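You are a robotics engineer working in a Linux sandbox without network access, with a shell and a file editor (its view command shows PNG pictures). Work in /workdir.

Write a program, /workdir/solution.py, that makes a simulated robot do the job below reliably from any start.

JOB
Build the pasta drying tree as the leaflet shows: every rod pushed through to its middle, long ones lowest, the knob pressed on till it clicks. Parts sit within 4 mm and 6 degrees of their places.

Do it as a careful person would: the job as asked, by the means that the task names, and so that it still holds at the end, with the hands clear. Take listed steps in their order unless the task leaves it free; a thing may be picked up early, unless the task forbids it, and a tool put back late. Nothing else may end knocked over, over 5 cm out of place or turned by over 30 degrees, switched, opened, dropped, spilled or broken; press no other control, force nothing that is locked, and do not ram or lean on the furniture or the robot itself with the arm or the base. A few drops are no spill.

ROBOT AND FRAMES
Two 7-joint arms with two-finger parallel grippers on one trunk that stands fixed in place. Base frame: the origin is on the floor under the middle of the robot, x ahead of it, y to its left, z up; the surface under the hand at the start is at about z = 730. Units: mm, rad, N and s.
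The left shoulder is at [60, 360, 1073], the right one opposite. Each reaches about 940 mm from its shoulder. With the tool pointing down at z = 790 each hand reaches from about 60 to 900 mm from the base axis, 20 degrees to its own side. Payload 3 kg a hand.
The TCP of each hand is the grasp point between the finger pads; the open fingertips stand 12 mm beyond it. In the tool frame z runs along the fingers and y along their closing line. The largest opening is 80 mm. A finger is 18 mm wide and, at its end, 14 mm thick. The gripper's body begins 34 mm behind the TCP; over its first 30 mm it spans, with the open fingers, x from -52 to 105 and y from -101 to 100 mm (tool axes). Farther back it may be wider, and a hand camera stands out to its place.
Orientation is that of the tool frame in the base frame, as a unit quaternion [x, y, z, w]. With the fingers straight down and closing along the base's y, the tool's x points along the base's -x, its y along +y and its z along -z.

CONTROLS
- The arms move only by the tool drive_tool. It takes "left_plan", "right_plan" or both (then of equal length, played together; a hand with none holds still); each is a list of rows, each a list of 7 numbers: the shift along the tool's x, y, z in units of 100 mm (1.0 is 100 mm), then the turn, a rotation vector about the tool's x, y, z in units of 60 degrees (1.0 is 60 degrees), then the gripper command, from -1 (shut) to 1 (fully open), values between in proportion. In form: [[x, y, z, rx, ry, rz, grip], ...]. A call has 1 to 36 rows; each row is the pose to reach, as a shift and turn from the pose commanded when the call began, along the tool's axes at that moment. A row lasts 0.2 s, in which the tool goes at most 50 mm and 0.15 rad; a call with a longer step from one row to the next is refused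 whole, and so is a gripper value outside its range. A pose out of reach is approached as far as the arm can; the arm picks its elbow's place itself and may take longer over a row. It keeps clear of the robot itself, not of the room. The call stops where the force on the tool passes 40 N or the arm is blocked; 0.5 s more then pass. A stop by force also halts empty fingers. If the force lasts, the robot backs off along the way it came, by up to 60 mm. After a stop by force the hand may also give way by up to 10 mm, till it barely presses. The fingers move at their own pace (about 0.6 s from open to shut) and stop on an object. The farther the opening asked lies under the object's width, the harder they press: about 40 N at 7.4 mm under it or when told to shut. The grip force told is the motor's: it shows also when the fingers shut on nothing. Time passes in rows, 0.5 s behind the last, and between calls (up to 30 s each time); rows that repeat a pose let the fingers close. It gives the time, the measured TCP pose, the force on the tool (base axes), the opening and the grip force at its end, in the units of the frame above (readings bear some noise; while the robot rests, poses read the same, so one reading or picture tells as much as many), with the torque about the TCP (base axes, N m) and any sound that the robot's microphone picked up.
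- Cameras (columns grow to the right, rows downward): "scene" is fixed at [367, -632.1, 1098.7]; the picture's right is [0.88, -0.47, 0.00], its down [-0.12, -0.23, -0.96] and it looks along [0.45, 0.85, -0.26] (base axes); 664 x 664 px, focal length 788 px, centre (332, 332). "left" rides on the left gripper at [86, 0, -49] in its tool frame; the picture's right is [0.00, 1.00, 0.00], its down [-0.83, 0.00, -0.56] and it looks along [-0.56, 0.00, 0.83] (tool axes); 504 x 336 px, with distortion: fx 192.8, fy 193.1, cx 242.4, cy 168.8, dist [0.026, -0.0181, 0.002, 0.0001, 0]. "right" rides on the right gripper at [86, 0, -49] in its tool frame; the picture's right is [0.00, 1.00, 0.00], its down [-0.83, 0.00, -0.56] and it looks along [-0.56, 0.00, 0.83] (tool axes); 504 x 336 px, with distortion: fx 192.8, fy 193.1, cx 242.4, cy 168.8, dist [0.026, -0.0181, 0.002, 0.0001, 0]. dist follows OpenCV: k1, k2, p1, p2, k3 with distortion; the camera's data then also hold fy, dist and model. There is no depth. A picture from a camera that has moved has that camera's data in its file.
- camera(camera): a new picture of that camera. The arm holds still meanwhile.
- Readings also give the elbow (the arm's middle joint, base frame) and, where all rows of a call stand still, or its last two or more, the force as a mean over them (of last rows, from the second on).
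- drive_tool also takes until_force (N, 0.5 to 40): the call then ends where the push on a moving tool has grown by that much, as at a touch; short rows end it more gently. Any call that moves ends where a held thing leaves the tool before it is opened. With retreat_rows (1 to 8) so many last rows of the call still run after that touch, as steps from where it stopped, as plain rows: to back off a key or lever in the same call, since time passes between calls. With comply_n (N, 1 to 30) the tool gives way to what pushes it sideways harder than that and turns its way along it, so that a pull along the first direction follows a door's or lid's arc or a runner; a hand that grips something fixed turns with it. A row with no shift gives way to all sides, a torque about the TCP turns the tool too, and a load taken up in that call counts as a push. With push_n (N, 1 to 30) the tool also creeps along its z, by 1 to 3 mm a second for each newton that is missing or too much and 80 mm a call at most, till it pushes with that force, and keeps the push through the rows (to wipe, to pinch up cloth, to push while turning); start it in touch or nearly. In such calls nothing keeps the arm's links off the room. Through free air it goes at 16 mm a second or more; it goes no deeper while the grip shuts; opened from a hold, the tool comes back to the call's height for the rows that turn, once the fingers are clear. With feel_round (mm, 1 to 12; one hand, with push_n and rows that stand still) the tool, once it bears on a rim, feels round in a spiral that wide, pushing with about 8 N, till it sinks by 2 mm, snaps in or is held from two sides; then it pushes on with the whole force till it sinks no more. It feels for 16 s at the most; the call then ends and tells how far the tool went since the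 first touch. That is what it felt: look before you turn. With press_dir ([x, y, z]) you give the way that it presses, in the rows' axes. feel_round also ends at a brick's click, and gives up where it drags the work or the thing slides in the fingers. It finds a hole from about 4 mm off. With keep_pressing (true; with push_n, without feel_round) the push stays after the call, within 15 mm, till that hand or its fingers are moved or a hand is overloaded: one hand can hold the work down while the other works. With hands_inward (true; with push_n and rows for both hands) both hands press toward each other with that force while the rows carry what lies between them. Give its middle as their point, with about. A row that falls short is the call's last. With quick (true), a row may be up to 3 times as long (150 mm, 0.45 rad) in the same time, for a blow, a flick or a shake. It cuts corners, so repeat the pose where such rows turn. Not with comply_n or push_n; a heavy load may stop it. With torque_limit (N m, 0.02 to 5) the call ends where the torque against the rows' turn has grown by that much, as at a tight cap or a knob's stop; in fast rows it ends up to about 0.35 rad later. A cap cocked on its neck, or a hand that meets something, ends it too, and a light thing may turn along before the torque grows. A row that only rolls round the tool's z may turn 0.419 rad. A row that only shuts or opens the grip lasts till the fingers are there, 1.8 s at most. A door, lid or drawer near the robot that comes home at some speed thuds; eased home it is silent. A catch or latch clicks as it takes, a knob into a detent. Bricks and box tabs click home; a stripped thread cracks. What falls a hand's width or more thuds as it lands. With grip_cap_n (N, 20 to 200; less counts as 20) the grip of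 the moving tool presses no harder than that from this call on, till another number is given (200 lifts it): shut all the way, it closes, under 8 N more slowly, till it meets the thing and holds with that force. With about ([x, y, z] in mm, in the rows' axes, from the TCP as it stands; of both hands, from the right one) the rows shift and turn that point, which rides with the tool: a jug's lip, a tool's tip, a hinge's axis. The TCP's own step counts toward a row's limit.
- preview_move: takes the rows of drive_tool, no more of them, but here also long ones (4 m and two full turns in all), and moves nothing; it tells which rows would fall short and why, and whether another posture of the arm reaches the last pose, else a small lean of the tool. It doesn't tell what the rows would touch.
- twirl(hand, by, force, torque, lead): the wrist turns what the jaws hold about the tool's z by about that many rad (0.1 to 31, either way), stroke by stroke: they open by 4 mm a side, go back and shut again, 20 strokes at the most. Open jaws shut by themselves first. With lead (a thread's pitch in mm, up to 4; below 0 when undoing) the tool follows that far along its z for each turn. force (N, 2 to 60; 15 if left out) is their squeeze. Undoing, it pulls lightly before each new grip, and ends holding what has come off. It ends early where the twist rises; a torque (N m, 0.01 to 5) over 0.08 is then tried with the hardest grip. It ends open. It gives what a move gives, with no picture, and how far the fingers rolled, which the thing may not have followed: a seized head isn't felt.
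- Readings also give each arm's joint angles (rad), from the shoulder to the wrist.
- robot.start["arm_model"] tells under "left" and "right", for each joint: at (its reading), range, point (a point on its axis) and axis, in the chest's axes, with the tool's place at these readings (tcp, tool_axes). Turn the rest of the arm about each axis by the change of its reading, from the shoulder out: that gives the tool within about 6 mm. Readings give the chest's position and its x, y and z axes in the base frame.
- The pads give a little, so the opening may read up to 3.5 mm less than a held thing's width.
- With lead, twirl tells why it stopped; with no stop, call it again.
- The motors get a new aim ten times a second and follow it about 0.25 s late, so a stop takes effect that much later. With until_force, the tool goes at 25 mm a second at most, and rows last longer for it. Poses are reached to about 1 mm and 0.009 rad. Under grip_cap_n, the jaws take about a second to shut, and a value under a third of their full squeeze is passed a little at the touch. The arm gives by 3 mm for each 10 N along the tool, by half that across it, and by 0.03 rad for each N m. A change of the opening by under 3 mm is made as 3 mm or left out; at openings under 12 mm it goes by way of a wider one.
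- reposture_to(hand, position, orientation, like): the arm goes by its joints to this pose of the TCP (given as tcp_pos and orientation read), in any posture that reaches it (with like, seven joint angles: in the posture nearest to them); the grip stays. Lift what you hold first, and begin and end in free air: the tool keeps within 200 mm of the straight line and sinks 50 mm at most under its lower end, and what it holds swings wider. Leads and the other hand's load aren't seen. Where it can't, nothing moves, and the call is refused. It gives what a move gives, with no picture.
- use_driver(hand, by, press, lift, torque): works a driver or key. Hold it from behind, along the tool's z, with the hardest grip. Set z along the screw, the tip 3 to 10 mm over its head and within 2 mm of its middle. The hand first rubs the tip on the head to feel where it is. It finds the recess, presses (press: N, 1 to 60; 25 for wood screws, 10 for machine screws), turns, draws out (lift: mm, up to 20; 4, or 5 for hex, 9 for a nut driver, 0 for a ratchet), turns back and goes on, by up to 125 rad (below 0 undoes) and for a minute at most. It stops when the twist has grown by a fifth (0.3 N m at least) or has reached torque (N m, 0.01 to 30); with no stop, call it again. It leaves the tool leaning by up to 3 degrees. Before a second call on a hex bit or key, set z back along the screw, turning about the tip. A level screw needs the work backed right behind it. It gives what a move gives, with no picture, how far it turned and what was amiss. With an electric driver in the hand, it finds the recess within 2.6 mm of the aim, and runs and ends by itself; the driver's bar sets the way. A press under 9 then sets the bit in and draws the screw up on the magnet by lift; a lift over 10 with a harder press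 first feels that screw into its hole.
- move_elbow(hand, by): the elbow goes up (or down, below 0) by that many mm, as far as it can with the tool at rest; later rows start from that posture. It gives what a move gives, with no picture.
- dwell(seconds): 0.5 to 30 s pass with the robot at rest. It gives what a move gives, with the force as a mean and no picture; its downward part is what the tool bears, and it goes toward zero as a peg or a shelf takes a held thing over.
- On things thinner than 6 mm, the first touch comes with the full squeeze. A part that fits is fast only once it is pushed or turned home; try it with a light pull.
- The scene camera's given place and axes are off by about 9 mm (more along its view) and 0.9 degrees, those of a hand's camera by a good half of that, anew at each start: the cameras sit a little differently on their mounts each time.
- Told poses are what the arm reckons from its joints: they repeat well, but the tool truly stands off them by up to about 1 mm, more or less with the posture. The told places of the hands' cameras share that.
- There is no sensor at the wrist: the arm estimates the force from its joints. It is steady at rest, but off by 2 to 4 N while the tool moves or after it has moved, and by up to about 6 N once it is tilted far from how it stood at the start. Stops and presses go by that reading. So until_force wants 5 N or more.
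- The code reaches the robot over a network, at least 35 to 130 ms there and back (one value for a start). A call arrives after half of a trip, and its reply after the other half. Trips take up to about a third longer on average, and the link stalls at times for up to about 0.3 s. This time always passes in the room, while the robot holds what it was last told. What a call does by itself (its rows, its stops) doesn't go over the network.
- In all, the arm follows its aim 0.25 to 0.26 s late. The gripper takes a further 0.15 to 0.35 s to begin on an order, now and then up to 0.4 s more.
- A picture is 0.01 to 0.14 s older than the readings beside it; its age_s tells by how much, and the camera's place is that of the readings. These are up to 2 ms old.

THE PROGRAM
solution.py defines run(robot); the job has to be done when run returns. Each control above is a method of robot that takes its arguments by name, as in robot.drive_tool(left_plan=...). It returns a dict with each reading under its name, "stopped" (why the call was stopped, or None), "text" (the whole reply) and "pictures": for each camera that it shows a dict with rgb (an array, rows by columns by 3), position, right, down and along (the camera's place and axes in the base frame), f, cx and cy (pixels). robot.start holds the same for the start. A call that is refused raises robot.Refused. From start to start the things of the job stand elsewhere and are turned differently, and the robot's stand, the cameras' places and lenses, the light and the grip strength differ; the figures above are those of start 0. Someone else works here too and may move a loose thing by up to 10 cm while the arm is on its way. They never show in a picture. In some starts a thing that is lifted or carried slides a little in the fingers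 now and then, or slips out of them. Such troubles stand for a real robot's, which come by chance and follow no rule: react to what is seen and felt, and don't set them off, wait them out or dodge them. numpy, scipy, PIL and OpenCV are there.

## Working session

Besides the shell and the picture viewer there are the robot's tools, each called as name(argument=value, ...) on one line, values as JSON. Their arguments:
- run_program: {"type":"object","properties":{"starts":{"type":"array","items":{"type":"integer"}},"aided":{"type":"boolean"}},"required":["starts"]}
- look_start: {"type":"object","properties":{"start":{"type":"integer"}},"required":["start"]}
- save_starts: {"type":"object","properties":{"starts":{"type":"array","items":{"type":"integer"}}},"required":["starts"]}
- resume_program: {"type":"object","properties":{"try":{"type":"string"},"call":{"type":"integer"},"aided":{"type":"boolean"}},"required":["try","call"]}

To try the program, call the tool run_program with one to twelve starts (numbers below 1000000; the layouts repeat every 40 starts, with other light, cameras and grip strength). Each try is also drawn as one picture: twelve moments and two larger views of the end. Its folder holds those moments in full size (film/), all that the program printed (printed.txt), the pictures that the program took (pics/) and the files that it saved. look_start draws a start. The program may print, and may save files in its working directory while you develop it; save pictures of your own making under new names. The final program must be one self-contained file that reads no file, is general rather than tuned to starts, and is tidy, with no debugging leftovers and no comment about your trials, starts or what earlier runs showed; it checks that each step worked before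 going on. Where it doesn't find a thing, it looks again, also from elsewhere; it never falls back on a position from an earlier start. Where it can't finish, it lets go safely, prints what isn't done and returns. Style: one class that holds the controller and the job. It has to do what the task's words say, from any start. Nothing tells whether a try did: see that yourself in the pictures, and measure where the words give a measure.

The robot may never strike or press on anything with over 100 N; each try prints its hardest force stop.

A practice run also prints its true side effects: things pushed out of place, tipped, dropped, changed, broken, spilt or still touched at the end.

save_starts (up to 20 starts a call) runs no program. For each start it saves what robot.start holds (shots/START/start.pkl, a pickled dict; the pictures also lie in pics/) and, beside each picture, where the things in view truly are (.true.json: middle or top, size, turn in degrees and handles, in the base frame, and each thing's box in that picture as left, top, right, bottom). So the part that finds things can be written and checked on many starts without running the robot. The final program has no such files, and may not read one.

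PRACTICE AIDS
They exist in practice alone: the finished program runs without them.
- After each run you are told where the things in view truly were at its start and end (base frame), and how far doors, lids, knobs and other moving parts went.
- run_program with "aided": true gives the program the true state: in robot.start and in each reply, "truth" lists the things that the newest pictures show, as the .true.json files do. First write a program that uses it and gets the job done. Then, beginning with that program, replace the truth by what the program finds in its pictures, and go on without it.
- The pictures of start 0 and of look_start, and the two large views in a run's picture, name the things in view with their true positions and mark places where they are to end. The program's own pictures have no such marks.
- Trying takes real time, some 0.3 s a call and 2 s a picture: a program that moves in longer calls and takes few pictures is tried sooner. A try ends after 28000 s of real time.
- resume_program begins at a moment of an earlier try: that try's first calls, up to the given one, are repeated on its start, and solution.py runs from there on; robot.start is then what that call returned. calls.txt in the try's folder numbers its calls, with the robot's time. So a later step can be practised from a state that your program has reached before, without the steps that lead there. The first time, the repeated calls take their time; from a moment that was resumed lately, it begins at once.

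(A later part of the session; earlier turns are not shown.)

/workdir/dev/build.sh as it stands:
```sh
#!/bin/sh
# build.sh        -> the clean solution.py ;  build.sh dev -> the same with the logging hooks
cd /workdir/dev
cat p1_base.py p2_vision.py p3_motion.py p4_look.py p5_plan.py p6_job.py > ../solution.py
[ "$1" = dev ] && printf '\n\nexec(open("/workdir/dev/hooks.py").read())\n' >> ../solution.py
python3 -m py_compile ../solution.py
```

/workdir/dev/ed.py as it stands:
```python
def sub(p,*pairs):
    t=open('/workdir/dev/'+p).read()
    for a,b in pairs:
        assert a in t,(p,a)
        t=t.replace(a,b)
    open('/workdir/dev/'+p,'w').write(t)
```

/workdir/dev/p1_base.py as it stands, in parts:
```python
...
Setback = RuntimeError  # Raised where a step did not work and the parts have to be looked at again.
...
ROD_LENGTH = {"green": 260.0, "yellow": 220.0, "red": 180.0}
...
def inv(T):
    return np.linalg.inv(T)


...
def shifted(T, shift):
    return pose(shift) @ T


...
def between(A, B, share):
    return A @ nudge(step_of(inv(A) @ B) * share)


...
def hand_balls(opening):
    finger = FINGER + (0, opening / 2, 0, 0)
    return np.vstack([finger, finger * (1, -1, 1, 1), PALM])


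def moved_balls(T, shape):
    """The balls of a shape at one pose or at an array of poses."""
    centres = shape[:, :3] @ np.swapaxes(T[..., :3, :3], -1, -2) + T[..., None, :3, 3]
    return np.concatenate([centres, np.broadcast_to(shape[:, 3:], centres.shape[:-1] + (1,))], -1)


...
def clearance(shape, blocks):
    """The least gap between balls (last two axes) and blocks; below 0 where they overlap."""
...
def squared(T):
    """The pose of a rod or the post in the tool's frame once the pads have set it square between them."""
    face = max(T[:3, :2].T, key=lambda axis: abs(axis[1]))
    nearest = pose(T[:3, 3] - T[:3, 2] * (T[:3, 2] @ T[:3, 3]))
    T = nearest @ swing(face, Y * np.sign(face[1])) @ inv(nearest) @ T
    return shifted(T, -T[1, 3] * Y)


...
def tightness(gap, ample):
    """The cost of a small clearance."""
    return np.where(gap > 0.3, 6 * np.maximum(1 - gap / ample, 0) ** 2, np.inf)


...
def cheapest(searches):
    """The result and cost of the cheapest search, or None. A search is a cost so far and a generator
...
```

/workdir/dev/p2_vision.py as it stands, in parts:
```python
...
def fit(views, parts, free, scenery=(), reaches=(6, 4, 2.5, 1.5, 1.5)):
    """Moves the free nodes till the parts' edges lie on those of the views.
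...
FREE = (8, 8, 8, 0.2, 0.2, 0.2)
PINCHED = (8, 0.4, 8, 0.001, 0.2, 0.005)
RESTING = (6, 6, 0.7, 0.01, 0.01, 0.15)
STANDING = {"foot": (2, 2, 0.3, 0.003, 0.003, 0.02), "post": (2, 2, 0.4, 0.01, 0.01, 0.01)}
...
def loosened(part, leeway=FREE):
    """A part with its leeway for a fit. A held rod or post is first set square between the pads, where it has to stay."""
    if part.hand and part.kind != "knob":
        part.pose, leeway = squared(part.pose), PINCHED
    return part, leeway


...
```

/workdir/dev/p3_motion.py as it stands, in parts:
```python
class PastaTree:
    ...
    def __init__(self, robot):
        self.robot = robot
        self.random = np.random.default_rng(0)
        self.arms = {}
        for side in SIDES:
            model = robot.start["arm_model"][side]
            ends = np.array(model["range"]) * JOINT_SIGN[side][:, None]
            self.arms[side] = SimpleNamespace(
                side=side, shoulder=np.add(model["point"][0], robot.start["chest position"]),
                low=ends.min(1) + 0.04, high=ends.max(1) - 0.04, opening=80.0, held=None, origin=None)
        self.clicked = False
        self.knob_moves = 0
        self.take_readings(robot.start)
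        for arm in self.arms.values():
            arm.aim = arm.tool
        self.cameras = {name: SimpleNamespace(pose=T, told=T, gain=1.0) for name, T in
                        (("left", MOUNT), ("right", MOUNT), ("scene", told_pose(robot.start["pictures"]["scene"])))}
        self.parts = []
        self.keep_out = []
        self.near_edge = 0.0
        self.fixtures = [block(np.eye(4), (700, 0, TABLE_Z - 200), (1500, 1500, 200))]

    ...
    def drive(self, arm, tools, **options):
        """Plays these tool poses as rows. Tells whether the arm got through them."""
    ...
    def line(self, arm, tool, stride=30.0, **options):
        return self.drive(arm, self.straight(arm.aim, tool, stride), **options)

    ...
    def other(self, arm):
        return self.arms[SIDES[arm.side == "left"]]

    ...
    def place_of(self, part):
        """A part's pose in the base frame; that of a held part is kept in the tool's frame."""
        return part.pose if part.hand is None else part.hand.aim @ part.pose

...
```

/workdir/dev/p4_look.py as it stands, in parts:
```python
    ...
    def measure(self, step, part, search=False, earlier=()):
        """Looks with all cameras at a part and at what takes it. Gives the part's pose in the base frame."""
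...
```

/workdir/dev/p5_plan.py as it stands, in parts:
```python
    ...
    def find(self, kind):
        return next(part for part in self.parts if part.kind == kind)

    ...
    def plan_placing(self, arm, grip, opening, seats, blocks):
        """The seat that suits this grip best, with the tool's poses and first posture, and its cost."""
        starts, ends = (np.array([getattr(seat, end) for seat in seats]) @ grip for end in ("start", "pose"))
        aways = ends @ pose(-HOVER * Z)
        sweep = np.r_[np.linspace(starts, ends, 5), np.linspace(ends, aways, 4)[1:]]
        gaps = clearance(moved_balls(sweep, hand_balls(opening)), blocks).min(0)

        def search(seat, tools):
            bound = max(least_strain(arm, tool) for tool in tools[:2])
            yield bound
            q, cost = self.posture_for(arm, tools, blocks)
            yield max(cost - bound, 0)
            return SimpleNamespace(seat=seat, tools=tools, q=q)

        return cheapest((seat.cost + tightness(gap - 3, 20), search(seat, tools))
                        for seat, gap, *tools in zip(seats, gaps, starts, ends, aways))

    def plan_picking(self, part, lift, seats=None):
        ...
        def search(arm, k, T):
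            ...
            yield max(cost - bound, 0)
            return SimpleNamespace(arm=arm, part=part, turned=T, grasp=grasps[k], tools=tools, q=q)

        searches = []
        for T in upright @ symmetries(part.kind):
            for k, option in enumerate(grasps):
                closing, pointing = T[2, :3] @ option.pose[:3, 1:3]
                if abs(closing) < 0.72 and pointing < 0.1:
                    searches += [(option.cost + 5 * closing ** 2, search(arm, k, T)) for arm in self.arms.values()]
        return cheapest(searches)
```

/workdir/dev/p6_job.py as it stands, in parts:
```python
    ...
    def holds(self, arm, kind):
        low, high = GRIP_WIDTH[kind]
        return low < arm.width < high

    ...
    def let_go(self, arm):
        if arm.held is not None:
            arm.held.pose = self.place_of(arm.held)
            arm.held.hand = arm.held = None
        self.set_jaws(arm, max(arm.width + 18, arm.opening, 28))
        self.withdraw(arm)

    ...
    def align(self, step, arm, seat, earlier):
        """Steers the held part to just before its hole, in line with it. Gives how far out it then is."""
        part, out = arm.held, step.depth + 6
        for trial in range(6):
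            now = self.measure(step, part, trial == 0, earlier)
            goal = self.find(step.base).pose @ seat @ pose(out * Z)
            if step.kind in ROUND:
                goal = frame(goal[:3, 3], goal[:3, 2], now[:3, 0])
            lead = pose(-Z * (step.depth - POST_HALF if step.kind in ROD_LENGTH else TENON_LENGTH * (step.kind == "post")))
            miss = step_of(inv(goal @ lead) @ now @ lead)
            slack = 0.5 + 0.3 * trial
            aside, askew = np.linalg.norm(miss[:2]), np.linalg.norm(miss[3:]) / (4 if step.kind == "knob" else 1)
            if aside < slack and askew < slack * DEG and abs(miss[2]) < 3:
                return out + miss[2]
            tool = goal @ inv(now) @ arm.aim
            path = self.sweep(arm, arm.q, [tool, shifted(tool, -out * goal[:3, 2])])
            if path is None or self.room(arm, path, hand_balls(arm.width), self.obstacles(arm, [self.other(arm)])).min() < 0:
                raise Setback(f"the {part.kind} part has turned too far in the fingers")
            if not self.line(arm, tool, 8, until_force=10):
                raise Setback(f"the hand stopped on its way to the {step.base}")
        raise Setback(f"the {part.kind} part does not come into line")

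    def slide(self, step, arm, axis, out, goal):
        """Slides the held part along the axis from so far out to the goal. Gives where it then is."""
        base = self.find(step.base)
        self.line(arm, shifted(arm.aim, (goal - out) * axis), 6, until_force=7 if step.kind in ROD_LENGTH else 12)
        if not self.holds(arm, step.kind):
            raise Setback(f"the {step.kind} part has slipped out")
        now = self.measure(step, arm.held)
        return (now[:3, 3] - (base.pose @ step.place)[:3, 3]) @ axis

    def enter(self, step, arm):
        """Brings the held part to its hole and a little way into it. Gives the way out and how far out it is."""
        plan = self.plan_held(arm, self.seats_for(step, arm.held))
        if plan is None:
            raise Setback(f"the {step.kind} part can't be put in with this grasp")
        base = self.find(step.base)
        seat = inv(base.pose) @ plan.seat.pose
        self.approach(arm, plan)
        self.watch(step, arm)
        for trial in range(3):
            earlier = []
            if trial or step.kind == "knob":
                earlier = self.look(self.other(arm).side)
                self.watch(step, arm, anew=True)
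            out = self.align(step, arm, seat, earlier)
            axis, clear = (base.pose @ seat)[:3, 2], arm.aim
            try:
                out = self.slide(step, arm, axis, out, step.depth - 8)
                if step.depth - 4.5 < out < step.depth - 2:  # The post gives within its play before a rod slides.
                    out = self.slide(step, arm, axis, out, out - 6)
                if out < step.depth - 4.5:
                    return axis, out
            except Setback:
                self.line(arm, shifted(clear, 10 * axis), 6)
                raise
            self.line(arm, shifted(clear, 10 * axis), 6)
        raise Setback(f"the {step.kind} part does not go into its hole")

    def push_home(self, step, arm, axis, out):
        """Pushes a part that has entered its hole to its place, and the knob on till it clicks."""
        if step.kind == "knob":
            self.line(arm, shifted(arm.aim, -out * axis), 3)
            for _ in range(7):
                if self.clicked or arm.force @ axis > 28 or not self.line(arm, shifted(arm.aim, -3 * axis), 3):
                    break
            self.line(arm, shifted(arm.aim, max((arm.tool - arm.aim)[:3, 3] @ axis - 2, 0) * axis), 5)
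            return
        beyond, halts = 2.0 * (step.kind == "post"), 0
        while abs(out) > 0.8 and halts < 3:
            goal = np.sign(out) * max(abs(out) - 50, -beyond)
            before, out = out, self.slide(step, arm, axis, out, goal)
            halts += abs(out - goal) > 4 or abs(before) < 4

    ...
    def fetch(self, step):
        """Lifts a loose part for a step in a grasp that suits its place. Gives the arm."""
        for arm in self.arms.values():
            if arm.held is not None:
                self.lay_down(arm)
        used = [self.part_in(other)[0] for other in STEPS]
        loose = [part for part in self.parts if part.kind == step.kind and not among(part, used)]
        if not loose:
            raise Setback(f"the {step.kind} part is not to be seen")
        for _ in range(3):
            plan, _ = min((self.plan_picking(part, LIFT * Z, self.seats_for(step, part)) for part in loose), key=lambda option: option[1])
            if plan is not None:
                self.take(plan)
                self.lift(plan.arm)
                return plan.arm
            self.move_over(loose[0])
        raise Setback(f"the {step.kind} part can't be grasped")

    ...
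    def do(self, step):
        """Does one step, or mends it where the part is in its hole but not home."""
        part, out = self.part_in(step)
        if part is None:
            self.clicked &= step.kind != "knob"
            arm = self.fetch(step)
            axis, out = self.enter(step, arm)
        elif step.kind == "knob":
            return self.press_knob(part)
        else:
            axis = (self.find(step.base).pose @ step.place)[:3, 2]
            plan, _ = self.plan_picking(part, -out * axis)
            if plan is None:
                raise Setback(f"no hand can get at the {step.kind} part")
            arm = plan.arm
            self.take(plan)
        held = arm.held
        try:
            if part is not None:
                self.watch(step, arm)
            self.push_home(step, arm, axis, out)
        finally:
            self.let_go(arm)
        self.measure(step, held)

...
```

```bash
cd /workdir/dev && cat > /tmp/e.py <<'EOF'
from ed import sub
sub('p2_vision.py',('''PINCHED = (8, 0.4, 8, 0.001, 0.2, 0.005)
''','''PINCHED = {"post": (8, 0.6, 8, 0.025, 0.2, 0.025), **dict.fromkeys(ROD_LENGTH, (8, 0.4, 8, 0.001, 0.2, 0.005))}
'''),
('''    """A part with its leeway for a fit. A held rod or post is first set square between the pads, where it has to stay."""
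    if part.hand and part.kind != "knob":
        part.pose, leeway = squared(part.pose), PINCHED
''','''    """A part with its leeway for a fit. A held rod or post is first set square between the pads."""
    if part.hand and part.kind in PINCHED:
        part.pose, leeway = squared(part.pose), PINCHED[part.kind]
'''))
sub('p3_motion.py',('opening=80.0, held=None, origin=None)','opening=80.0, held=None, origin=None, cost=0.0)'))
sub('p5_plan.py',
('''        gaps = clearance(moved_balls(sweep, hand_balls(opening)), blocks).min(0)
''','''        gaps = clearance(moved_balls(sweep, hand_balls(opening)), blocks).min(0)
        crossing = np.maximum((ends - starts)[:, 1, 3] * np.sign(arm.shoulder[1]), 0)
        costs = tightness(gaps - 3, 20) + crossing / 60
'''),
('''        return cheapest((seat.cost + tightness(gap - 3, 20), search(seat, tools))
                        for seat, gap, *tools in zip(seats, gaps, starts, ends, aways))
''','''        return cheapest((seat.cost + cost, search(seat, tools)) for seat, cost, *tools in zip(seats, costs, starts, ends, aways))
'''),
('''searches += [(option.cost + 5 * closing ** 2, search''','''searches += [(arm.cost + option.cost + 5 * closing ** 2, search'''))
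sub('p6_job.py',
('''            arm.held.pose = self.place_of(arm.held)
''','''            arm.held.pose = arm.tool @ arm.held.pose
'''),
('''            now = self.measure(step, part, trial == 0, earlier)
''','''            # Most of the tool's error is new with each move, so the part is reckoned from near the aim.
            now = between(arm.aim, arm.tool, 0.3) @ inv(arm.tool) @ self.measure(step, part, trial == 0, earlier)
'''),
('''        """Slides the held part along the axis from so far out to the goal. Gives where it then is."""
        base = self.find(step.base)
        self.line(arm, shifted(arm.aim, (goal - out) * axis), 6, until_force=7 if step.kind in ROD_LENGTH else 12)
        if not self.holds(arm, step.kind):
            raise Setback(f"the {step.kind} part has slipped out")
        now = self.measure(step, arm.held)
        return (now[:3, 3] - (base.pose @ step.place)[:3, 3]) @ axis
''','''        """Slides the held part along the axis from so far out to the goal. Gives how far out it then is."""
        self.line(arm, shifted(arm.aim, (goal - out) * axis), 6, until_force=7 if step.kind in ROD_LENGTH else 12)
        return self.standing_out(step, arm, axis)

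    def feel_in(self, step, arm, axis):
        """Feels round for the hole with a held part that bears on its rim. Gives how far out it then is."""
        self.drive(arm, [arm.aim] * 2, push_n=10, feel_round=3, press_dir=(-axis @ arm.aim[:3, :3]).tolist())
        arm.aim = arm.tool
        return self.standing_out(step, arm, axis)

    def standing_out(self, step, arm, axis):
        if not self.holds(arm, step.kind):
            raise Setback(f"the {step.kind} part has slipped out")
        now = self.measure(step, arm.held)
        return (now - self.find(step.base).pose @ step.place)[:3, 3] @ axis
'''),
('''                if step.depth - 4.5 < out < step.depth - 2:  # The post gives within its play before a rod slides.
                    out = self.slide(step, arm, axis, out, out - 6)
''','''                if step.kind == "post" and out > step.depth - 6:
                    out = self.feel_in(step, arm, axis)
                elif step.depth - 4.5 < out < step.depth - 2:  # The post gives within its play before a part slides.
                    out = self.slide(step, arm, axis, out, out - 6)
'''),
('''        beyond, halts = 2.0 * (step.kind == "post"), 0
        while abs(out) > 0.8 and halts < 3:
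''','''        beyond, halts = 2.0 * (step.kind == "post"), 0
        while abs(out) > 0.8 + beyond / 4 and halts < 3:
'''),
('''Gives the arm."""''','''Gives the plan."""'''),
('''                return plan.arm
''','''                return plan
'''),
('''            arm = self.fetch(step)
            axis, out = self.enter(step, arm)
''','''            plan = self.fetch(step)
            arm = plan.arm
            try:
                axis, out = self.enter(step, arm)
            except Setback:
                for choice in (arm, plan.grasp):
                    choice.cost += 1.5 * self.holds(arm, step.kind)
                raise
            arm.cost = self.other(arm).cost = 0.0
'''))
EOF
PYTHONPATH=. python3 /tmp/e.py && ./build.sh dev
```

```text
(no output)
```

run_program(starts=[121,125,126,127,128,129,133,136,195,179], aided=true)

```text
start 121: the program ran to its end; ended at 513 s after 421 calls; force stops 0; side effects: none; picture: runs/033_start121/film.png
truly, at the start (base frame, mm): marble foot middle [751.0, 194.0, 757.0], turned -88.0 degrees; drying tree post middle [778.0, 489.0, 758.0], turned -139.0 degrees; long drying rod middle [760.0, -80.0, 759.0], turned 2.0 degrees; long drying rod middle [756.0, 40.0, 759.0], turned 2.0 degrees; medium drying rod middle [763.0, -160.0, 759.0], turned 2.0 degrees; medium drying rod middle [759.0, -40.0, 759.0], turned 2.0 degrees; short drying rod middle [758.0, 0.0, 759.0], turned 2.0 degrees; short drying rod middle [761.0, -120.0, 759.0], turned 2.0 degrees; top knob middle [673.0, 510.0, 757.0], turned -43.0 degrees; black work board middle [752.0, 184.0, 746.0], turned -88.0 degrees
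truly, at the end (base frame, mm): marble foot middle [752.0, 194.0, 757.0], turned -88.0 degrees; drying tree post middle [752.0, 194.0, 871.0], turned 92.0 degrees; long drying rod middle [752.0, 195.0, 873.0], turned 2.0 degrees; long drying rod middle [752.0, 194.0, 851.0], turned 91.0 degrees; medium drying rod middle [752.0, 195.0, 895.0], turned 92.0 degrees; medium drying rod middle [752.0, 194.0, 917.0], turned 2.0 degrees; short drying rod middle [751.0, 195.0, 961.0], turned 2.0 degrees; short drying rod middle [752.0, 195.0, 939.0], turned 92.0 degrees; top knob middle [752.0, 194.0, 1003.0], turned 112.0 degrees
The drying tree is built.

start 125: the program ran to its end; ended at 738 s after 563 calls; force stops 0; side effects: none; picture: runs/033_start125/film.png
truly, at the start (base frame, mm): marble foot middle [753.0, 45.0, 757.0], turned -90.0 degrees; drying tree post middle [854.0, 268.0, 758.0], turned -175.0 degrees; long drying rod middle [755.0, -230.0, 759.0], turned 0.0 degrees; long drying rod middle [754.0, -110.0, 759.0], turned 0.0 degrees; medium drying rod middle [755.0, -310.0, 759.0], turned 0.0 degrees; medium drying rod middle [754.0, -190.0, 759.0], turned 0.0 degrees; short drying rod middle [754.0, -150.0, 759.0], turned 0.0 degrees; short drying rod middle [755.0, -270.0, 759.0], turned 0.0 degrees; top knob middle [701.0, 280.0, 757.0], turned -70.0 degrees; black work board middle [753.0, 35.0, 746.0], turned -90.0 degrees
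truly, at the end (base frame, mm): marble foot middle [753.0, 45.0, 757.0], turned -90.0 degrees; drying tree post middle [754.0, 45.0, 871.0], turned 90.0 degrees; long drying rod middle [753.0, 45.0, 873.0], turned 0.0 degrees; long drying rod middle [753.0, 46.0, 851.0], turned 90.0 degrees; medium drying rod middle [753.0, 45.0, 917.0], turned 0.0 degrees; medium drying rod middle [753.0, 45.0, 895.0], turned 90.0 degrees; short drying rod middle [753.0, 45.0, 961.0], turned 0.0 degrees; short drying rod middle [753.0, 45.0, 939.0], turned 90.0 degrees; top knob middle [754.0, 45.0, 1003.0], turned 123.0 degrees
Setback: the post part does not go into its hole; looking again.
Setback: the post part has been moved; looking again.
The drying tree is built.

start 126: the program ran to its end; ended at 491 s after 425 calls; force stops 0; side effects: none; picture: runs/033_start126/film.png
truly, at the start (base frame, mm): marble foot middle [760.0, 140.0, 757.0], turned -87.0 degrees; drying tree post middle [791.0, 429.0, 758.0], turned 102.0 degrees; long drying rod middle [772.0, -135.0, 759.0], turned 3.0 degrees; long drying rod middle [767.0, -15.0, 759.0], turned 3.0 degrees; medium drying rod middle [776.0, -215.0, 759.0], turned 3.0 degrees; medium drying rod middle [770.0, -95.0, 759.0], turned 3.0 degrees; short drying rod middle [769.0, -55.0, 759.0], turned 3.0 degrees; short drying rod middle [774.0, -175.0, 759.0], turned 3.0 degrees; top knob middle [679.0, 441.0, 757.0], turned -91.0 degrees; black work board middle [760.0, 130.0, 746.0], turned -87.0 degrees
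truly, at the end (base frame, mm): marble foot middle [760.0, 140.0, 757.0], turned -87.0 degrees; drying tree post middle [760.0, 140.0, 871.0], turned 92.0 degrees; long drying rod middle [760.0, 140.0, 873.0], turned 3.0 degrees; long drying rod middle [760.0, 140.0, 851.0], turned 93.0 degrees; medium drying rod middle [760.0, 140.0, 895.0], turned 92.0 degrees; medium drying rod middle [760.0, 140.0, 917.0], turned 3.0 degrees; short drying rod middle [759.0, 141.0, 939.0], turned 92.0 degrees; short drying rod middle [761.0, 139.0, 961.0], turned 2.0 degrees; top knob middle [760.0, 140.0, 1003.0], turned 82.0 degrees
The drying tree is built.

start 127: the program ran to its end; ended at 579 s after 469 calls; force stops 0; side effects: none; picture: runs/033_start127/film.png
truly, at the start (base frame, mm): marble foot middle [708.0, 108.0, 757.0], turned -89.0 degrees; drying tree post middle [772.0, 244.0, 758.0], turned 102.0 degrees; long drying rod middle [714.0, -167.0, 759.0], turned 1.0 degrees; long drying rod middle [711.0, -47.0, 759.0], turned 1.0 degrees; medium drying rod middle [716.0, -247.0, 759.0], turned 1.0 degrees; medium drying rod middle [713.0, -127.0, 759.0], turned 1.0 degrees; short drying rod middle [712.0, -87.0, 759.0], turned 1.0 degrees; short drying rod middle [715.0, -207.0, 759.0], turned 1.0 degrees; top knob middle [596.0, 297.0, 757.0], turned 145.0 degrees; black work board middle [708.0, 98.0, 746.0], turned -89.0 degrees
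truly, at the end (base frame, mm): marble foot middle [708.0, 108.0, 757.0], turned -89.0 degrees; drying tree post middle [708.0, 108.0, 871.0], turned 91.0 degrees; long drying rod middle [708.0, 107.0, 873.0], turned 1.0 degrees; long drying rod middle [708.0, 107.0, 851.0], turned 91.0 degrees; medium drying rod middle [707.0, 107.0, 895.0], turned 91.0 degrees; medium drying rod middle [707.0, 107.0, 917.0], turned 1.0 degrees; short drying rod middle [707.0, 108.0, 961.0], turned 1.0 degrees; short drying rod middle [707.0, 107.0, 939.0], turned 91.0 degrees; top knob middle [708.0, 108.0, 1003.0], turned 105.0 degrees
Setback: the post part has been moved; looking again.
The drying tree is built.

start 128: the program ran to its end; ended at 535 s after 468 calls; force stops 0; side effects: none; picture: runs/033_start128/film.png
truly, at the start (base frame, mm): marble foot middle [720.0, 132.0, 757.0], turned -93.0 degrees; drying tree post middle [836.0, 174.0, 758.0], turned 171.0 degrees; long drying rod middle [706.0, -143.0, 759.0], turned -3.0 degrees; long drying rod middle [712.0, -23.0, 759.0], turned -3.0 degrees; medium drying rod middle [702.0, -223.0, 759.0], turned -3.0 degrees; medium drying rod middle [708.0, -103.0, 759.0], turned -3.0 degrees; short drying rod middle [710.0, -63.0, 759.0], turned -3.0 degrees; short drying rod middle [704.0, -183.0, 759.0], turned -3.0 degrees; top knob middle [662.0, 429.0, 757.0], turned -105.0 degrees; black work board middle [720.0, 122.0, 746.0], turned -93.0 degrees
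truly, at the end (base frame, mm): marble foot middle [720.0, 132.0, 757.0], turned -93.0 degrees; drying tree post middle [721.0, 132.0, 871.0], turned 87.0 degrees; long drying rod middle [721.0, 132.0, 851.0], turned 87.0 degrees; long drying rod middle [720.0, 131.0, 873.0], turned -3.0 degrees; medium drying rod middle [720.0, 132.0, 917.0], turned -3.0 degrees; medium drying rod middle [721.0, 133.0, 895.0], turned 87.0 degrees; short drying rod middle [720.0, 132.0, 939.0], turned 87.0 degrees; short drying rod middle [720.0, 132.0, 961.0], turned -3.0 degrees; top knob middle [721.0, 132.0, 1003.0], turned 76.0 degrees
Setback: the right arm stopped on its way: stopped (right hand): the held thing left the tool; the commanded pose is now the measured one; looking again.
The drying tree is built.

start 129: the program ran to its end; ended at 562 s after 447 calls; force stops 0; side effects: none; picture: runs/033_start129/film.png
truly, at the start (base frame, mm): marble foot middle [726.0, 43.0, 757.0], turned -89.0 degrees; drying tree post middle [851.0, 229.0, 758.0], turned 164.0 degrees; long drying rod middle [729.0, -232.0, 759.0], turned 1.0 degrees; long drying rod middle [728.0, -112.0, 759.0], turned 1.0 degrees; medium drying rod middle [730.0, -312.0, 759.0], turned 1.0 degrees; medium drying rod middle [729.0, -192.0, 759.0], turned 1.0 degrees; short drying rod middle [728.0, -152.0, 759.0], turned 1.0 degrees; short drying rod middle [730.0, -272.0, 759.0], turned 1.0 degrees; top knob middle [632.0, 303.0, 757.0], turned -142.0 degrees; black work board middle [726.0, 33.0, 746.0], turned -89.0 degrees
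truly, at the end (base frame, mm): marble foot middle [726.0, 43.0, 757.0], turned -89.0 degrees; drying tree post middle [726.0, 43.0, 871.0], turned 91.0 degrees; long drying rod middle [727.0, 43.0, 873.0], turned 1.0 degrees; long drying rod middle [725.0, 43.0, 851.0], turned 91.0 degrees; medium drying rod middle [726.0, 44.0, 895.0], turned 91.0 degrees; medium drying rod middle [725.0, 43.0, 917.0], turned 1.0 degrees; short drying rod middle [726.0, 43.0, 939.0], turned 91.0 degrees; short drying rod middle [726.0, 43.0, 961.0], turned 1.0 degrees; top knob middle [726.0, 43.0, 1003.0], turned 74.0 degrees
The drying tree is built.

start 133: the program ran to its end; ended at 843 s after 580 calls; force stops 0; side effects: none; picture: runs/033_start133/film.png
truly, at the start (base frame, mm): marble foot middle [760.0, 182.0, 757.0], turned -88.0 degrees; drying tree post middle [853.0, 413.0, 758.0], turned 26.0 degrees; long drying rod middle [768.0, -93.0, 759.0], turned 2.0 degrees; long drying rod middle [765.0, 27.0, 759.0], turned 2.0 degrees; medium drying rod middle [771.0, -173.0, 759.0], turned 2.0 degrees; medium drying rod middle [767.0, -53.0, 759.0], turned 2.0 degrees; short drying rod middle [766.0, -13.0, 759.0], turned 2.0 degrees; short drying rod middle [770.0, -133.0, 759.0], turned 2.0 degrees; top knob middle [716.0, 345.0, 757.0], turned 119.0 degrees; black work board middle [760.0, 172.0, 746.0], turned -88.0 degrees
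truly, at the end (base frame, mm): marble foot middle [760.0, 182.0, 757.0], turned -88.0 degrees; drying tree post middle [760.0, 182.0, 871.0], turned 92.0 degrees; long drying rod middle [760.0, 181.0, 851.0], turned 91.0 degrees; long drying rod middle [760.0, 182.0, 873.0], turned 4.0 degrees; medium drying rod middle [760.0, 182.0, 895.0], turned 92.0 degrees; medium drying rod middle [759.0, 181.0, 917.0], turned 2.0 degrees; short drying rod middle [758.0, 70.0, 747.0], turned 24.0 degrees; short drying rod middle [760.0, 182.0, 939.0], turned 92.0 degrees; top knob middle [717.0, 352.0, 757.0], turned 48.0 degrees
Setback: the post or the part for it is not where it should be; looking again.
Setback: no hand can get at the red part; looking again.
Setback: no hand can get at the red part; looking again.
Setback: no hand can get at the red part; looking again.
Setback: no hand can get at the red part; looking again.
Setback: no hand can get at the red part; looking again.
Setback: no hand can get at the red part; looking again.
Setback: no hand can get at the red part; looking again.
Setback: no hand can get at the red part; looking again.
Not done: a red rod into bore 6; the knob onto the post

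start 136: the program ran to its end; ended at 472 s after 429 calls; force stops 0; side effects: none; picture: runs/033_start136/film.png
truly, at the start (base frame, mm): marble foot middle [740.0, 63.0, 757.0], turned -87.0 degrees; drying tree post middle [797.0, 367.0, 758.0], turned 79.0 degrees; long drying rod middle [753.0, -211.0, 759.0], turned 3.0 degrees; long drying rod middle [747.0, -91.0, 759.0], turned 3.0 degrees; medium drying rod middle [757.0, -291.0, 759.0], turned 3.0 degrees; medium drying rod middle [751.0, -171.0, 759.0], turned 3.0 degrees; short drying rod middle [749.0, -131.0, 759.0], turned 3.0 degrees; short drying rod middle [755.0, -251.0, 759.0], turned 3.0 degrees; top knob middle [658.0, 359.0, 757.0], turned -163.0 degrees; black work board middle [740.0, 53.0, 746.0], turned -87.0 degrees
truly, at the end (base frame, mm): marble foot middle [740.0, 63.0, 757.0], turned -87.0 degrees; drying tree post middle [740.0, 64.0, 871.0], turned 93.0 degrees; long drying rod middle [739.0, 63.0, 851.0], turned 93.0 degrees; long drying rod middle [740.0, 63.0, 873.0], turned 3.0 degrees; medium drying rod middle [739.0, 63.0, 895.0], turned 93.0 degrees; medium drying rod middle [740.0, 63.0, 917.0], turned 3.0 degrees; short drying rod middle [740.0, 63.0, 961.0], turned 3.0 degrees; short drying rod middle [739.0, 63.0, 939.0], turned 93.0 degrees; top knob middle [740.0, 64.0, 1003.0], turned 107.0 degrees
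The drying tree is built.

start 195: the program ran to its end; ended at 506 s after 444 calls; force stops 0; side effects: none; picture: runs/033_start195/film.png
truly, at the start (base frame, mm): marble foot middle [755.0, 225.0, 757.0], turned -91.0 degrees; drying tree post middle [875.0, 390.0, 758.0], turned 26.0 degrees; long drying rod middle [751.0, -50.0, 759.0], turned -1.0 degrees; long drying rod middle [753.0, 70.0, 759.0], turned -1.0 degrees; medium drying rod middle [750.0, -130.0, 759.0], turned -1.0 degrees; medium drying rod middle [751.0, -10.0, 759.0], turned -1.0 degrees; short drying rod middle [752.0, 30.0, 759.0], turned -1.0 degrees; short drying rod middle [750.0, -90.0, 759.0], turned -1.0 degrees; top knob middle [747.0, 567.0, 757.0], turned -169.0 degrees; black work board middle [754.0, 215.0, 746.0], turned -91.0 degrees
truly, at the end (base frame, mm): marble foot middle [755.0, 225.0, 757.0], turned -91.0 degrees; drying tree post middle [755.0, 225.0, 871.0], turned 89.0 degrees; long drying rod middle [756.0, 224.0, 873.0], turned -1.0 degrees; long drying rod middle [755.0, 225.0, 851.0], turned 89.0 degrees; medium drying rod middle [755.0, 225.0, 895.0], turned 89.0 degrees; medium drying rod middle [756.0, 224.0, 917.0], turned -1.0 degrees; short drying rod middle [755.0, 225.0, 961.0], turned 0.0 degrees; short drying rod middle [755.0, 226.0, 939.0], turned 90.0 degrees; top knob middle [755.0, 225.0, 1003.0], turned 71.0 degrees
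The drying tree is built.

start 179: the program ran to its end; ended at 485 s after 428 calls; force stops 0; side effects: none; picture: runs/033_start179/film.png
truly, at the start (base frame, mm): marble foot middle [778.0, 125.0, 757.0], turned -91.0 degrees; drying tree post middle [909.0, 247.0, 758.0], turned 176.0 degrees; long drying rod middle [773.0, -150.0, 759.0], turned -1.0 degrees; long drying rod middle [775.0, -30.0, 759.0], turned -1.0 degrees; medium drying rod middle [772.0, -230.0, 759.0], turned -1.0 degrees; medium drying rod middle [774.0, -110.0, 759.0], turned -1.0 degrees; short drying rod middle [774.0, -70.0, 759.0], turned -1.0 degrees; short drying rod middle [772.0, -190.0, 759.0], turned -1.0 degrees; top knob middle [701.0, 455.0, 757.0], turned -176.0 degrees; black work board middle [777.0, 115.0, 746.0], turned -91.0 degrees
truly, at the end (base frame, mm): marble foot middle [778.0, 125.0, 757.0], turned -91.0 degrees; drying tree post middle [778.0, 125.0, 871.0], turned 89.0 degrees; long drying rod middle [777.0, 125.0, 873.0], turned -1.0 degrees; long drying rod middle [778.0, 124.0, 851.0], turned 89.0 degrees; medium drying rod middle [777.0, 125.0, 895.0], turned 89.0 degrees; medium drying rod middle [777.0, 125.0, 917.0], turned -1.0 degrees; short drying rod middle [777.0, 125.0, 939.0], turned 89.0 degrees; short drying rod middle [778.0, 125.0, 961.0], turned -1.0 degrees; top knob middle [778.0, 125.0, 1003.0], turned 70.0 degrees
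The drying tree is built.
```

```bash
cd /workdir/dev; sed -n '/DO a red rod into bore 5/,$p' ../runs/033_start133/log.txt | head -40 | cut -c1-330; echo; sed -n '/DO the post/,/DO a green/p' ../runs/033_start125/log.txt | cut -c1-200
```

```text
 367.2 DO a red rod into bore 5
 367.2 plan red right at81 tilt15 cam+1 lean0 op28 c1.0 0s at [ 688.7 -135.9  762. ]
 367.2 plan red NONE 2s
 373.9  refit#69 red  s=0.44 n=299 moved [-0.2  0.3 -0.7] [-0.  0. -0.]
 376.6  refit#70 red  s=0.42 n=181 moved [ 0.5  0.1 -0.3] [0.  0.3 0. ]
 380.6  took w 9.0 err [ 0.7 -0.1  0.8]
 382.2  refit#71 red held s=0.37 n=96 moved [-0.  -0.3  1.4] [0.  1.3 0. ]
 386.9  route 0s [[769, -134, 814], [836, -62, 861], [766, 48, 941]]
 393.8  watch 1s cam [ 611.2  203.1 1038.9] holder z [ 0.5  0.3 -0.8]
 393.8  refit#72 red held s=0.38 n=170 moved [ 0.2  0.3 -2.8] [-0.1 -1.5  0. ]
 393.8  meas#72 out=131.9 tip [2.4 0.8] ang=1.72 s 0.37/99 0.34/71 0.00/0 0.36/85 0.59/39 0.57/103 base [759.5 183.1 940.2] F [-1.8 -1.6  0. ]
 397.2  meas#73 out=113.3 tip [-2.5 -2.1] ang=1.28 s 0.40/100 0.30/67 0.19/5 0.33/85 0.54/44 0.55/96 base [759.4 182.9 940.2] F [ 0.1 -1.6  0.8]
 398.4  meas#74 out=112.2 tip [2.9 1.9] ang=1.24 s 0.39/99 0.34/71 0.09/2 0.34/85 0.57/42 0.55/96 base [759.4 182.9 940.2] F [ 0.6 -1.2  0.3]
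 399.6  meas#75 out=113.3 tip [-2.7 -2.2] ang=1.30 s 0.39/100 0.30/67 0.21/5 0.35/85 0.56/44 0.56/97 base [759.3 182.8 940.2] F [-0.6  0.1 -0.3]
 401.0  meas#76 out=112.0 tip [2.1 2.2] ang=1.28 s 0.38/99 0.34/71 0.13/2 0.34/84 0.59/42 0.55/95 base [759.4 182.7 940.2] F [-0.5  0.  -1.1]
 402.2  meas#77 out=113.3 tip [-1.7 -1.7] ang=1.03 s 0.39/100 0.30/68 0.16/5 0.34/85 0.55/44 0.56/98 base [759.4 182.9 940.3] F [-0.2  0.2 -0.7]
 403.8  meas#78 out=97.4 tip [-0.6 -1. ] ang=0.44 s 0.36/86 0.34/63 0.13/4 0.34/85 0.60/45 0.54/90 base [759.3 182.8 940.3] F [-1.7  0.3  0.4]
 406.8  meas#79 out=47.5 tip [-2.3 -1.3] ang=0.89 s 0.45/70 0.36/56 0.17/5 0.34/84 0.53/45 0.53/80 base [759.3 182.6 940.3] F [-2.2 -1.8  0.7]
 409.9  meas#80 out=-0.1 tip [-1.2 -1. ] ang=0.67 s 0.52/66 0.34/47 0.21/7 0.36/84 0.55/44 0.52/83 base [759.3 182.5 940.3] F [-0.1 -1.4  0.2]
 413.4  meas#81 out=-0.0 tip [-0.9 -1.2] ang=0.14 s 0.53/98 0.45/53 0.62/71 0.37/87 0.44/111 0.56/151 base [759.6 182.6 940.5] F 
 413.4 DO a red rod into bore 6
 413.4 plan red NONE 2s
 413.4 plan red NONE 2s
 413.4 SETBACK no hand can get at the red part ['do', 'fetch', 'move_over']
 460.3  refit#88 knob  s=0.36 n=173 moved [ 0.2 -0.   1.3] [0.4 0.1 0. ]
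 460.3 SURVEY 13s [('foot', 760, 182, 772), ('leaflet', 981, 148, 730), ('post', 759, 182, 872), ('green', 760, 182, 874), ('green', 760, 182, 851), ('yellow', 760, 182, 896), ('yellow', 759, 181, 918), ('red', 760, 182, 940), ('red', 758, 70, 748), ('knob', 717, 352, 758)] [0.9, 0.4, -0.8, 0.1, 0.6, 0.2, inf, inf]
 460.3 DO a red rod into bore 6
 460.3 plan red NONE 2s
 460.3 plan red NONE 2s
 460.3 SETBACK no hand can get at the red part ['do', 'fetch', 'move_over']
 522.5 SURVEY 14s [('foot', 759, 182, 772), ('leaflet', 982, 148, 730), ('post', 759, 182, 872), ('green', 760, 182, 874), ('green', 760, 182, 851), ('yellow', 760, 182, 896), ('yellow', 759, 181, 918), ('red', 760, 182, 940), ('red', 758, 70, 748), ('knob', 717, 352, 758)] [0.7, -0.1, -0.8, -0.3, 0.7, -0.1, inf, inf]
 522.5 DO a red rod into bore 6
 522.5 plan red NONE 2s
 522.5 plan red NONE 2s
 522.5 SETBACK no hand can get at the red part ['do', 'fetch', 'move_over']
 583.4 SURVEY 14s [('foot', 760, 182, 772), ('leaflet', 981, 148, 730), ('post', 759, 182, 871), ('green', 760, 183, 874), ('green', 760, 182, 851), ('yellow', 760, 183, 896), ('yellow', 759, 182, 918), ('red', 760, 182, 940), ('red', 758, 70, 748), ('knob', 717, 352, 758)] [0.4, 0.2, -0.6, -0.2, 0.8, -0.0, inf, inf]
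 583.4 DO a red rod into bore 6
 583.4 plan red NONE 2s
 583.4 plan red NONE 2s
 583.4 SETBACK no hand can get at the red part ['do', 'fetch', 'move_over']

  31.5 DO the post into the foot
  31.5 plan post left at132 tilt15 cam+1 lean2 op50 c2.5 1s at [851.  323.5 765.2]
  62.2  refit#8 post  s=0.37 n=328 moved [0.5 0.7 0.9] [-0.1 -0.1 -0. ]
  64.8  refit#9 post  s=0.38 n=307 moved [-0.   0.3 -0.3] [0.3 0.  0. ]
  69.4  took w 32.0 err [-0.3  0.1  0.7]
  71.0  refit#10 post held s=0.48 n=193 moved [ -0.2  -0.6 -23.1] [-0.2  0.   0.2]
  71.0  route 1s [[864, 171, 813], [830, 6, 871], [754, 46, 824]]
  85.6  watch 1s cam [517.7  41.9 878.9] holder z [ 0.  -1.  -0.3]
  85.6  refit#11 post held s=0.53 n=366 moved [-0.3 -1.2  0.2] [-0.4  0.1 -0.2]
  85.6  meas#11 out=52.0 tip [ 0.7 -1.4] ang=0.48 s 0.57/98 0.42/92 0.52/177 0.25/4 0.57/192 0.45/175 base [753.5  46.5 772.2] F [-0.9  1.  -2.5]
  89.7  meas#12 out=29.4 tip [ 0.3 -0.2] ang=0.28 s 0.61/98 0.34/113 0.54/176 0.14/2 0.52/177 0.43/165 base [753.7  46.5 772.3] F [-1.3  2.  -3.1]
  91.6  drive left False stopped in row 3 (left hand): the force on the tool changed by as much as was asked; the c [] F [-1.1  1.2 -1.3] left 7.9 w 32.0 []
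  91.6  meas#13 out=24.0 tip [ 0.3 -0.1] ang=0.26 s 0.60/98 0.36/107 0.53/168 0.08/1 0.55/174 0.42/162 base [753.6  46.4 772.4] F [-1.1  1.2 -1.3]
 109.2  meas#14 out=23.9 tip [-0.1 -0.1] ang=1.22 s 0.61/100 0.36/107 0.50/168 0.00/0 0.54/173 0.43/162 base [753.5  46.3 772.4] F [0.3 0.5 5.7]
 116.8  watch 1s cam [ 709.5 -133.7  855. ] holder z [ 0.  -1.  -0.3]
 116.8  refit#16 post held s=0.42 n=402 moved [-1.5 -1.3  0.1] [-0.4  0.4 -0.1]
 116.8  meas#16 out=36.6 tip [-1.8 -0.2] ang=1.14 s 0.59/98 0.38/159 0.28/34 0.06/1 0.44/209 0.35/152 base [753.   46.4 772.5] F [-0.9  2.3 -3.1]
 120.8  meas#17 out=27.9 tip [-1.9  0.3] ang=0.78 s 0.59/98 0.35/175 0.32/36 0.00/0 0.43/193 0.34/142 base [753.   46.4 772.6] F [-0.9  2.5 -3.9]
 122.6  drive left False stopped in row 3 (left hand): the force on the tool changed by as much as was asked; the c [] F [-1.2  1.4 -0.6] left 7.0 w 32.0 []
 122.6  meas#18 out=23.8 tip [-1.9  1.9] ang=0.79 s 0.55/100 0.35/166 0.30/27 0.00/0 0.44/190 0.34/141 base [753.   46.1 772.6] F [-1.2  1.4 -0.6]
 140.0  meas#19 out=23.6 tip [-1.8  2.5] ang=0.98 s 0.61/103 0.33/166 0.28/27 0.00/0 0.44/190 0.34/141 base [753.   46.  772.7] F [0.3 0.2 2.7]
 147.6  watch 1s cam [517.1  41.7 879.5] holder z [-0.  -1.  -0.3]
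 147.6  refit#21 post held s=0.47 n=527 moved [-0.7 -0.2  0. ] [-0.1  0.2 -0.3]
 147.6  meas#21 out=38.4 tip [-2.4  3.1] ang=1.29 s 0.59/103 0.34/109 0.52/176 0.07/1 0.53/192 0.43/175 base [753.1  46.3 772.7] F [ 0.4  1.6 -2.1]
 152.3  meas#22 out=28.0 tip [-1.5  1.7] ang=0.62 s 0.59/103 0.34/113 0.53/176 0.00/0 0.56/179 0.43/166 base [753.1  46.4 772.7] F [-1.8  2.2 -1.9]
 154.1  drive left False stopped in row 3 (left hand): the force on the tool changed by as much as was asked; the c [] F [-1.2  1.9 -1.3] left 6.9 w 32.0 []
 154.1  meas#23 out=23.9 tip [-1.8  1.5] ang=0.71 s 0.59/104 0.37/107 0.52/166 0.00/0 0.54/170 0.43/164 base [753.6  46.5 772.7] F [-1.2  1.9 -1.3]
 171.8  meas#24 out=23.9 tip [-2.1  2.5] ang=1.31 s 0.60/104 0.35/107 0.50/168 0.00/0 0.50/171 0.43/164 base [753.6  46.6 772.6] F [-1.3  0.4  5.3]
 173.7 SETBACK the post part does not go into its hole ['do', 'enter']
 178.5 LAY DOWN
 182.6  route 1s [[752, 47, 811], [763, 94, 830], [842, 183, 843], [828, 366, 825]]
 191.8  drive left False stopped in row 7 (left hand): the force on the tool changed by as much as was asked; the c [] F [ 0.1  0.5 -0.2] left 4.2 w 32.0 []
 230.6  refit#31 knob  s=0.32 n=188 moved [ 0.1 -4.8  3.4] [-1.5  1.  -0. ]
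 230.6 SURVEY 14s [('foot', 754, 46, 772), ('leaflet', 993, -7, 730), ('post', 731, 366, 759), ('green', 754, -110, 760), ('green', 755, -231, 760), ('yellow', 755, -190, 760), ('yellow', 755, -309, 7
 230.6 plan knob left at27 tilt10 cam-1 lean-1 op49 c4.8 1s at [708.3 272.5 761.5]
 230.6 DO the post into the foot
 230.6 plan post left at106 tilt-0 cam+1 lean0 op50 c2.7 0s at [724.  366.4 765.5]
 245.7  refit#32 post  s=0.22 n=436 moved [-0.4  0.5  0.4] [ 0. -0.  0.]
 245.7 SETBACK the post part has been moved ['do', 'fetch', 'take']
 292.6  refit#39 post  s=0.30 n=734 moved [-0.9 -0.3  2.3] [-0.2 -0.1 -1.1]
 292.6  refit#39 knob  s=0.32 n=185 moved [ 0.3 -0.2  0.4] [ 0.1 -2.  -0. ]
 292.6 SURVEY 15s [('foot', 754, 46, 772), ('leaflet', 993, -7, 730), ('post', 794, 368, 759), ('green', 754, -109, 760), ('green', 754, -229, 760), ('yellow', 755, -190, 760), ('yellow', 754, -309, 7
 292.6 plan knob left at27 tilt10 cam-1 lean-1 op49 c5.1 1s at [709.  271.2 764.2]
 292.6 DO the post into the foot
 292.6 plan post left at132 tilt15 cam+1 lean1 op50 c3.2 0s at [761.2 367.7 765.7]
 309.7  refit#40 post  s=0.41 n=487 moved [0.1 0.1 1.4] [ 0.1 -0.1  0.4]
 312.5  refit#41 post  s=0.42 n=475 moved [-0.1 -0.3  0.4] [-0.  -0.   0.3]
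 317.2  took w 32.0 err [-2.2  0.3 -0.2]
 318.9  refit#42 post held s=0.49 n=281 moved [-0.5 -0.1 -0. ] [-0.1  0.3  0.4]
 318.9  route 0s [[891, 367, 814], [773, 14, 847], [754, 46, 824]]
 331.9  watch 1s cam [ 758.3 -189.8  878.8] holder z [ 1.  -0.  -0.3]
 331.9  refit#43 post held s=0.53 n=253 moved [ 0.4 -0.2 -0. ] [-0.  -0.2 -0.3]
 331.9  meas#43 out=51.3 tip [2.6 0.3] ang=0.26 s 0.55/112 0.44/102 0.57/37 0.28/10 0.42/192 0.31/131 base [753.   45.9 772.2] F [-2.6  1.9 -2.3]
 335.8  meas#44 out=29.8 tip [-1.   0.4] ang=0.27 s 0.54/118 0.46/112 0.45/25 0.00/0 0.41/181 0.31/130 base [752.9  45.7 772.3] F [-1.7  1.2 -2.9]
 337.5  meas#45 out=15.8 tip [-0.3  0.5] ang=0.24 s 0.55/118 0.45/103 0.41/21 0.00/0 0.41/176 0.30/127 base [753.   45.7 772.4] F [-2.   2.6 -1.7]
 339.2  meas#46 out=-1.1 tip [-0.1  0.2] ang=0.28 s 0.56/118 0.47/92 0.33/14 0.00/0 0.41/166 0.29/124 base [753.   45.8 772.5] F [-1.6  1.   1.4]
 343.7  meas#47 out=0.4 tip [-0.2  0.3] ang=0.44 s 0.52/196 0.45/110 0.25/10 0.79/63 0.41/166 0.29/124 base [753.   46.  772.5] F 
 343.7 DO a green rod into bore 1
```

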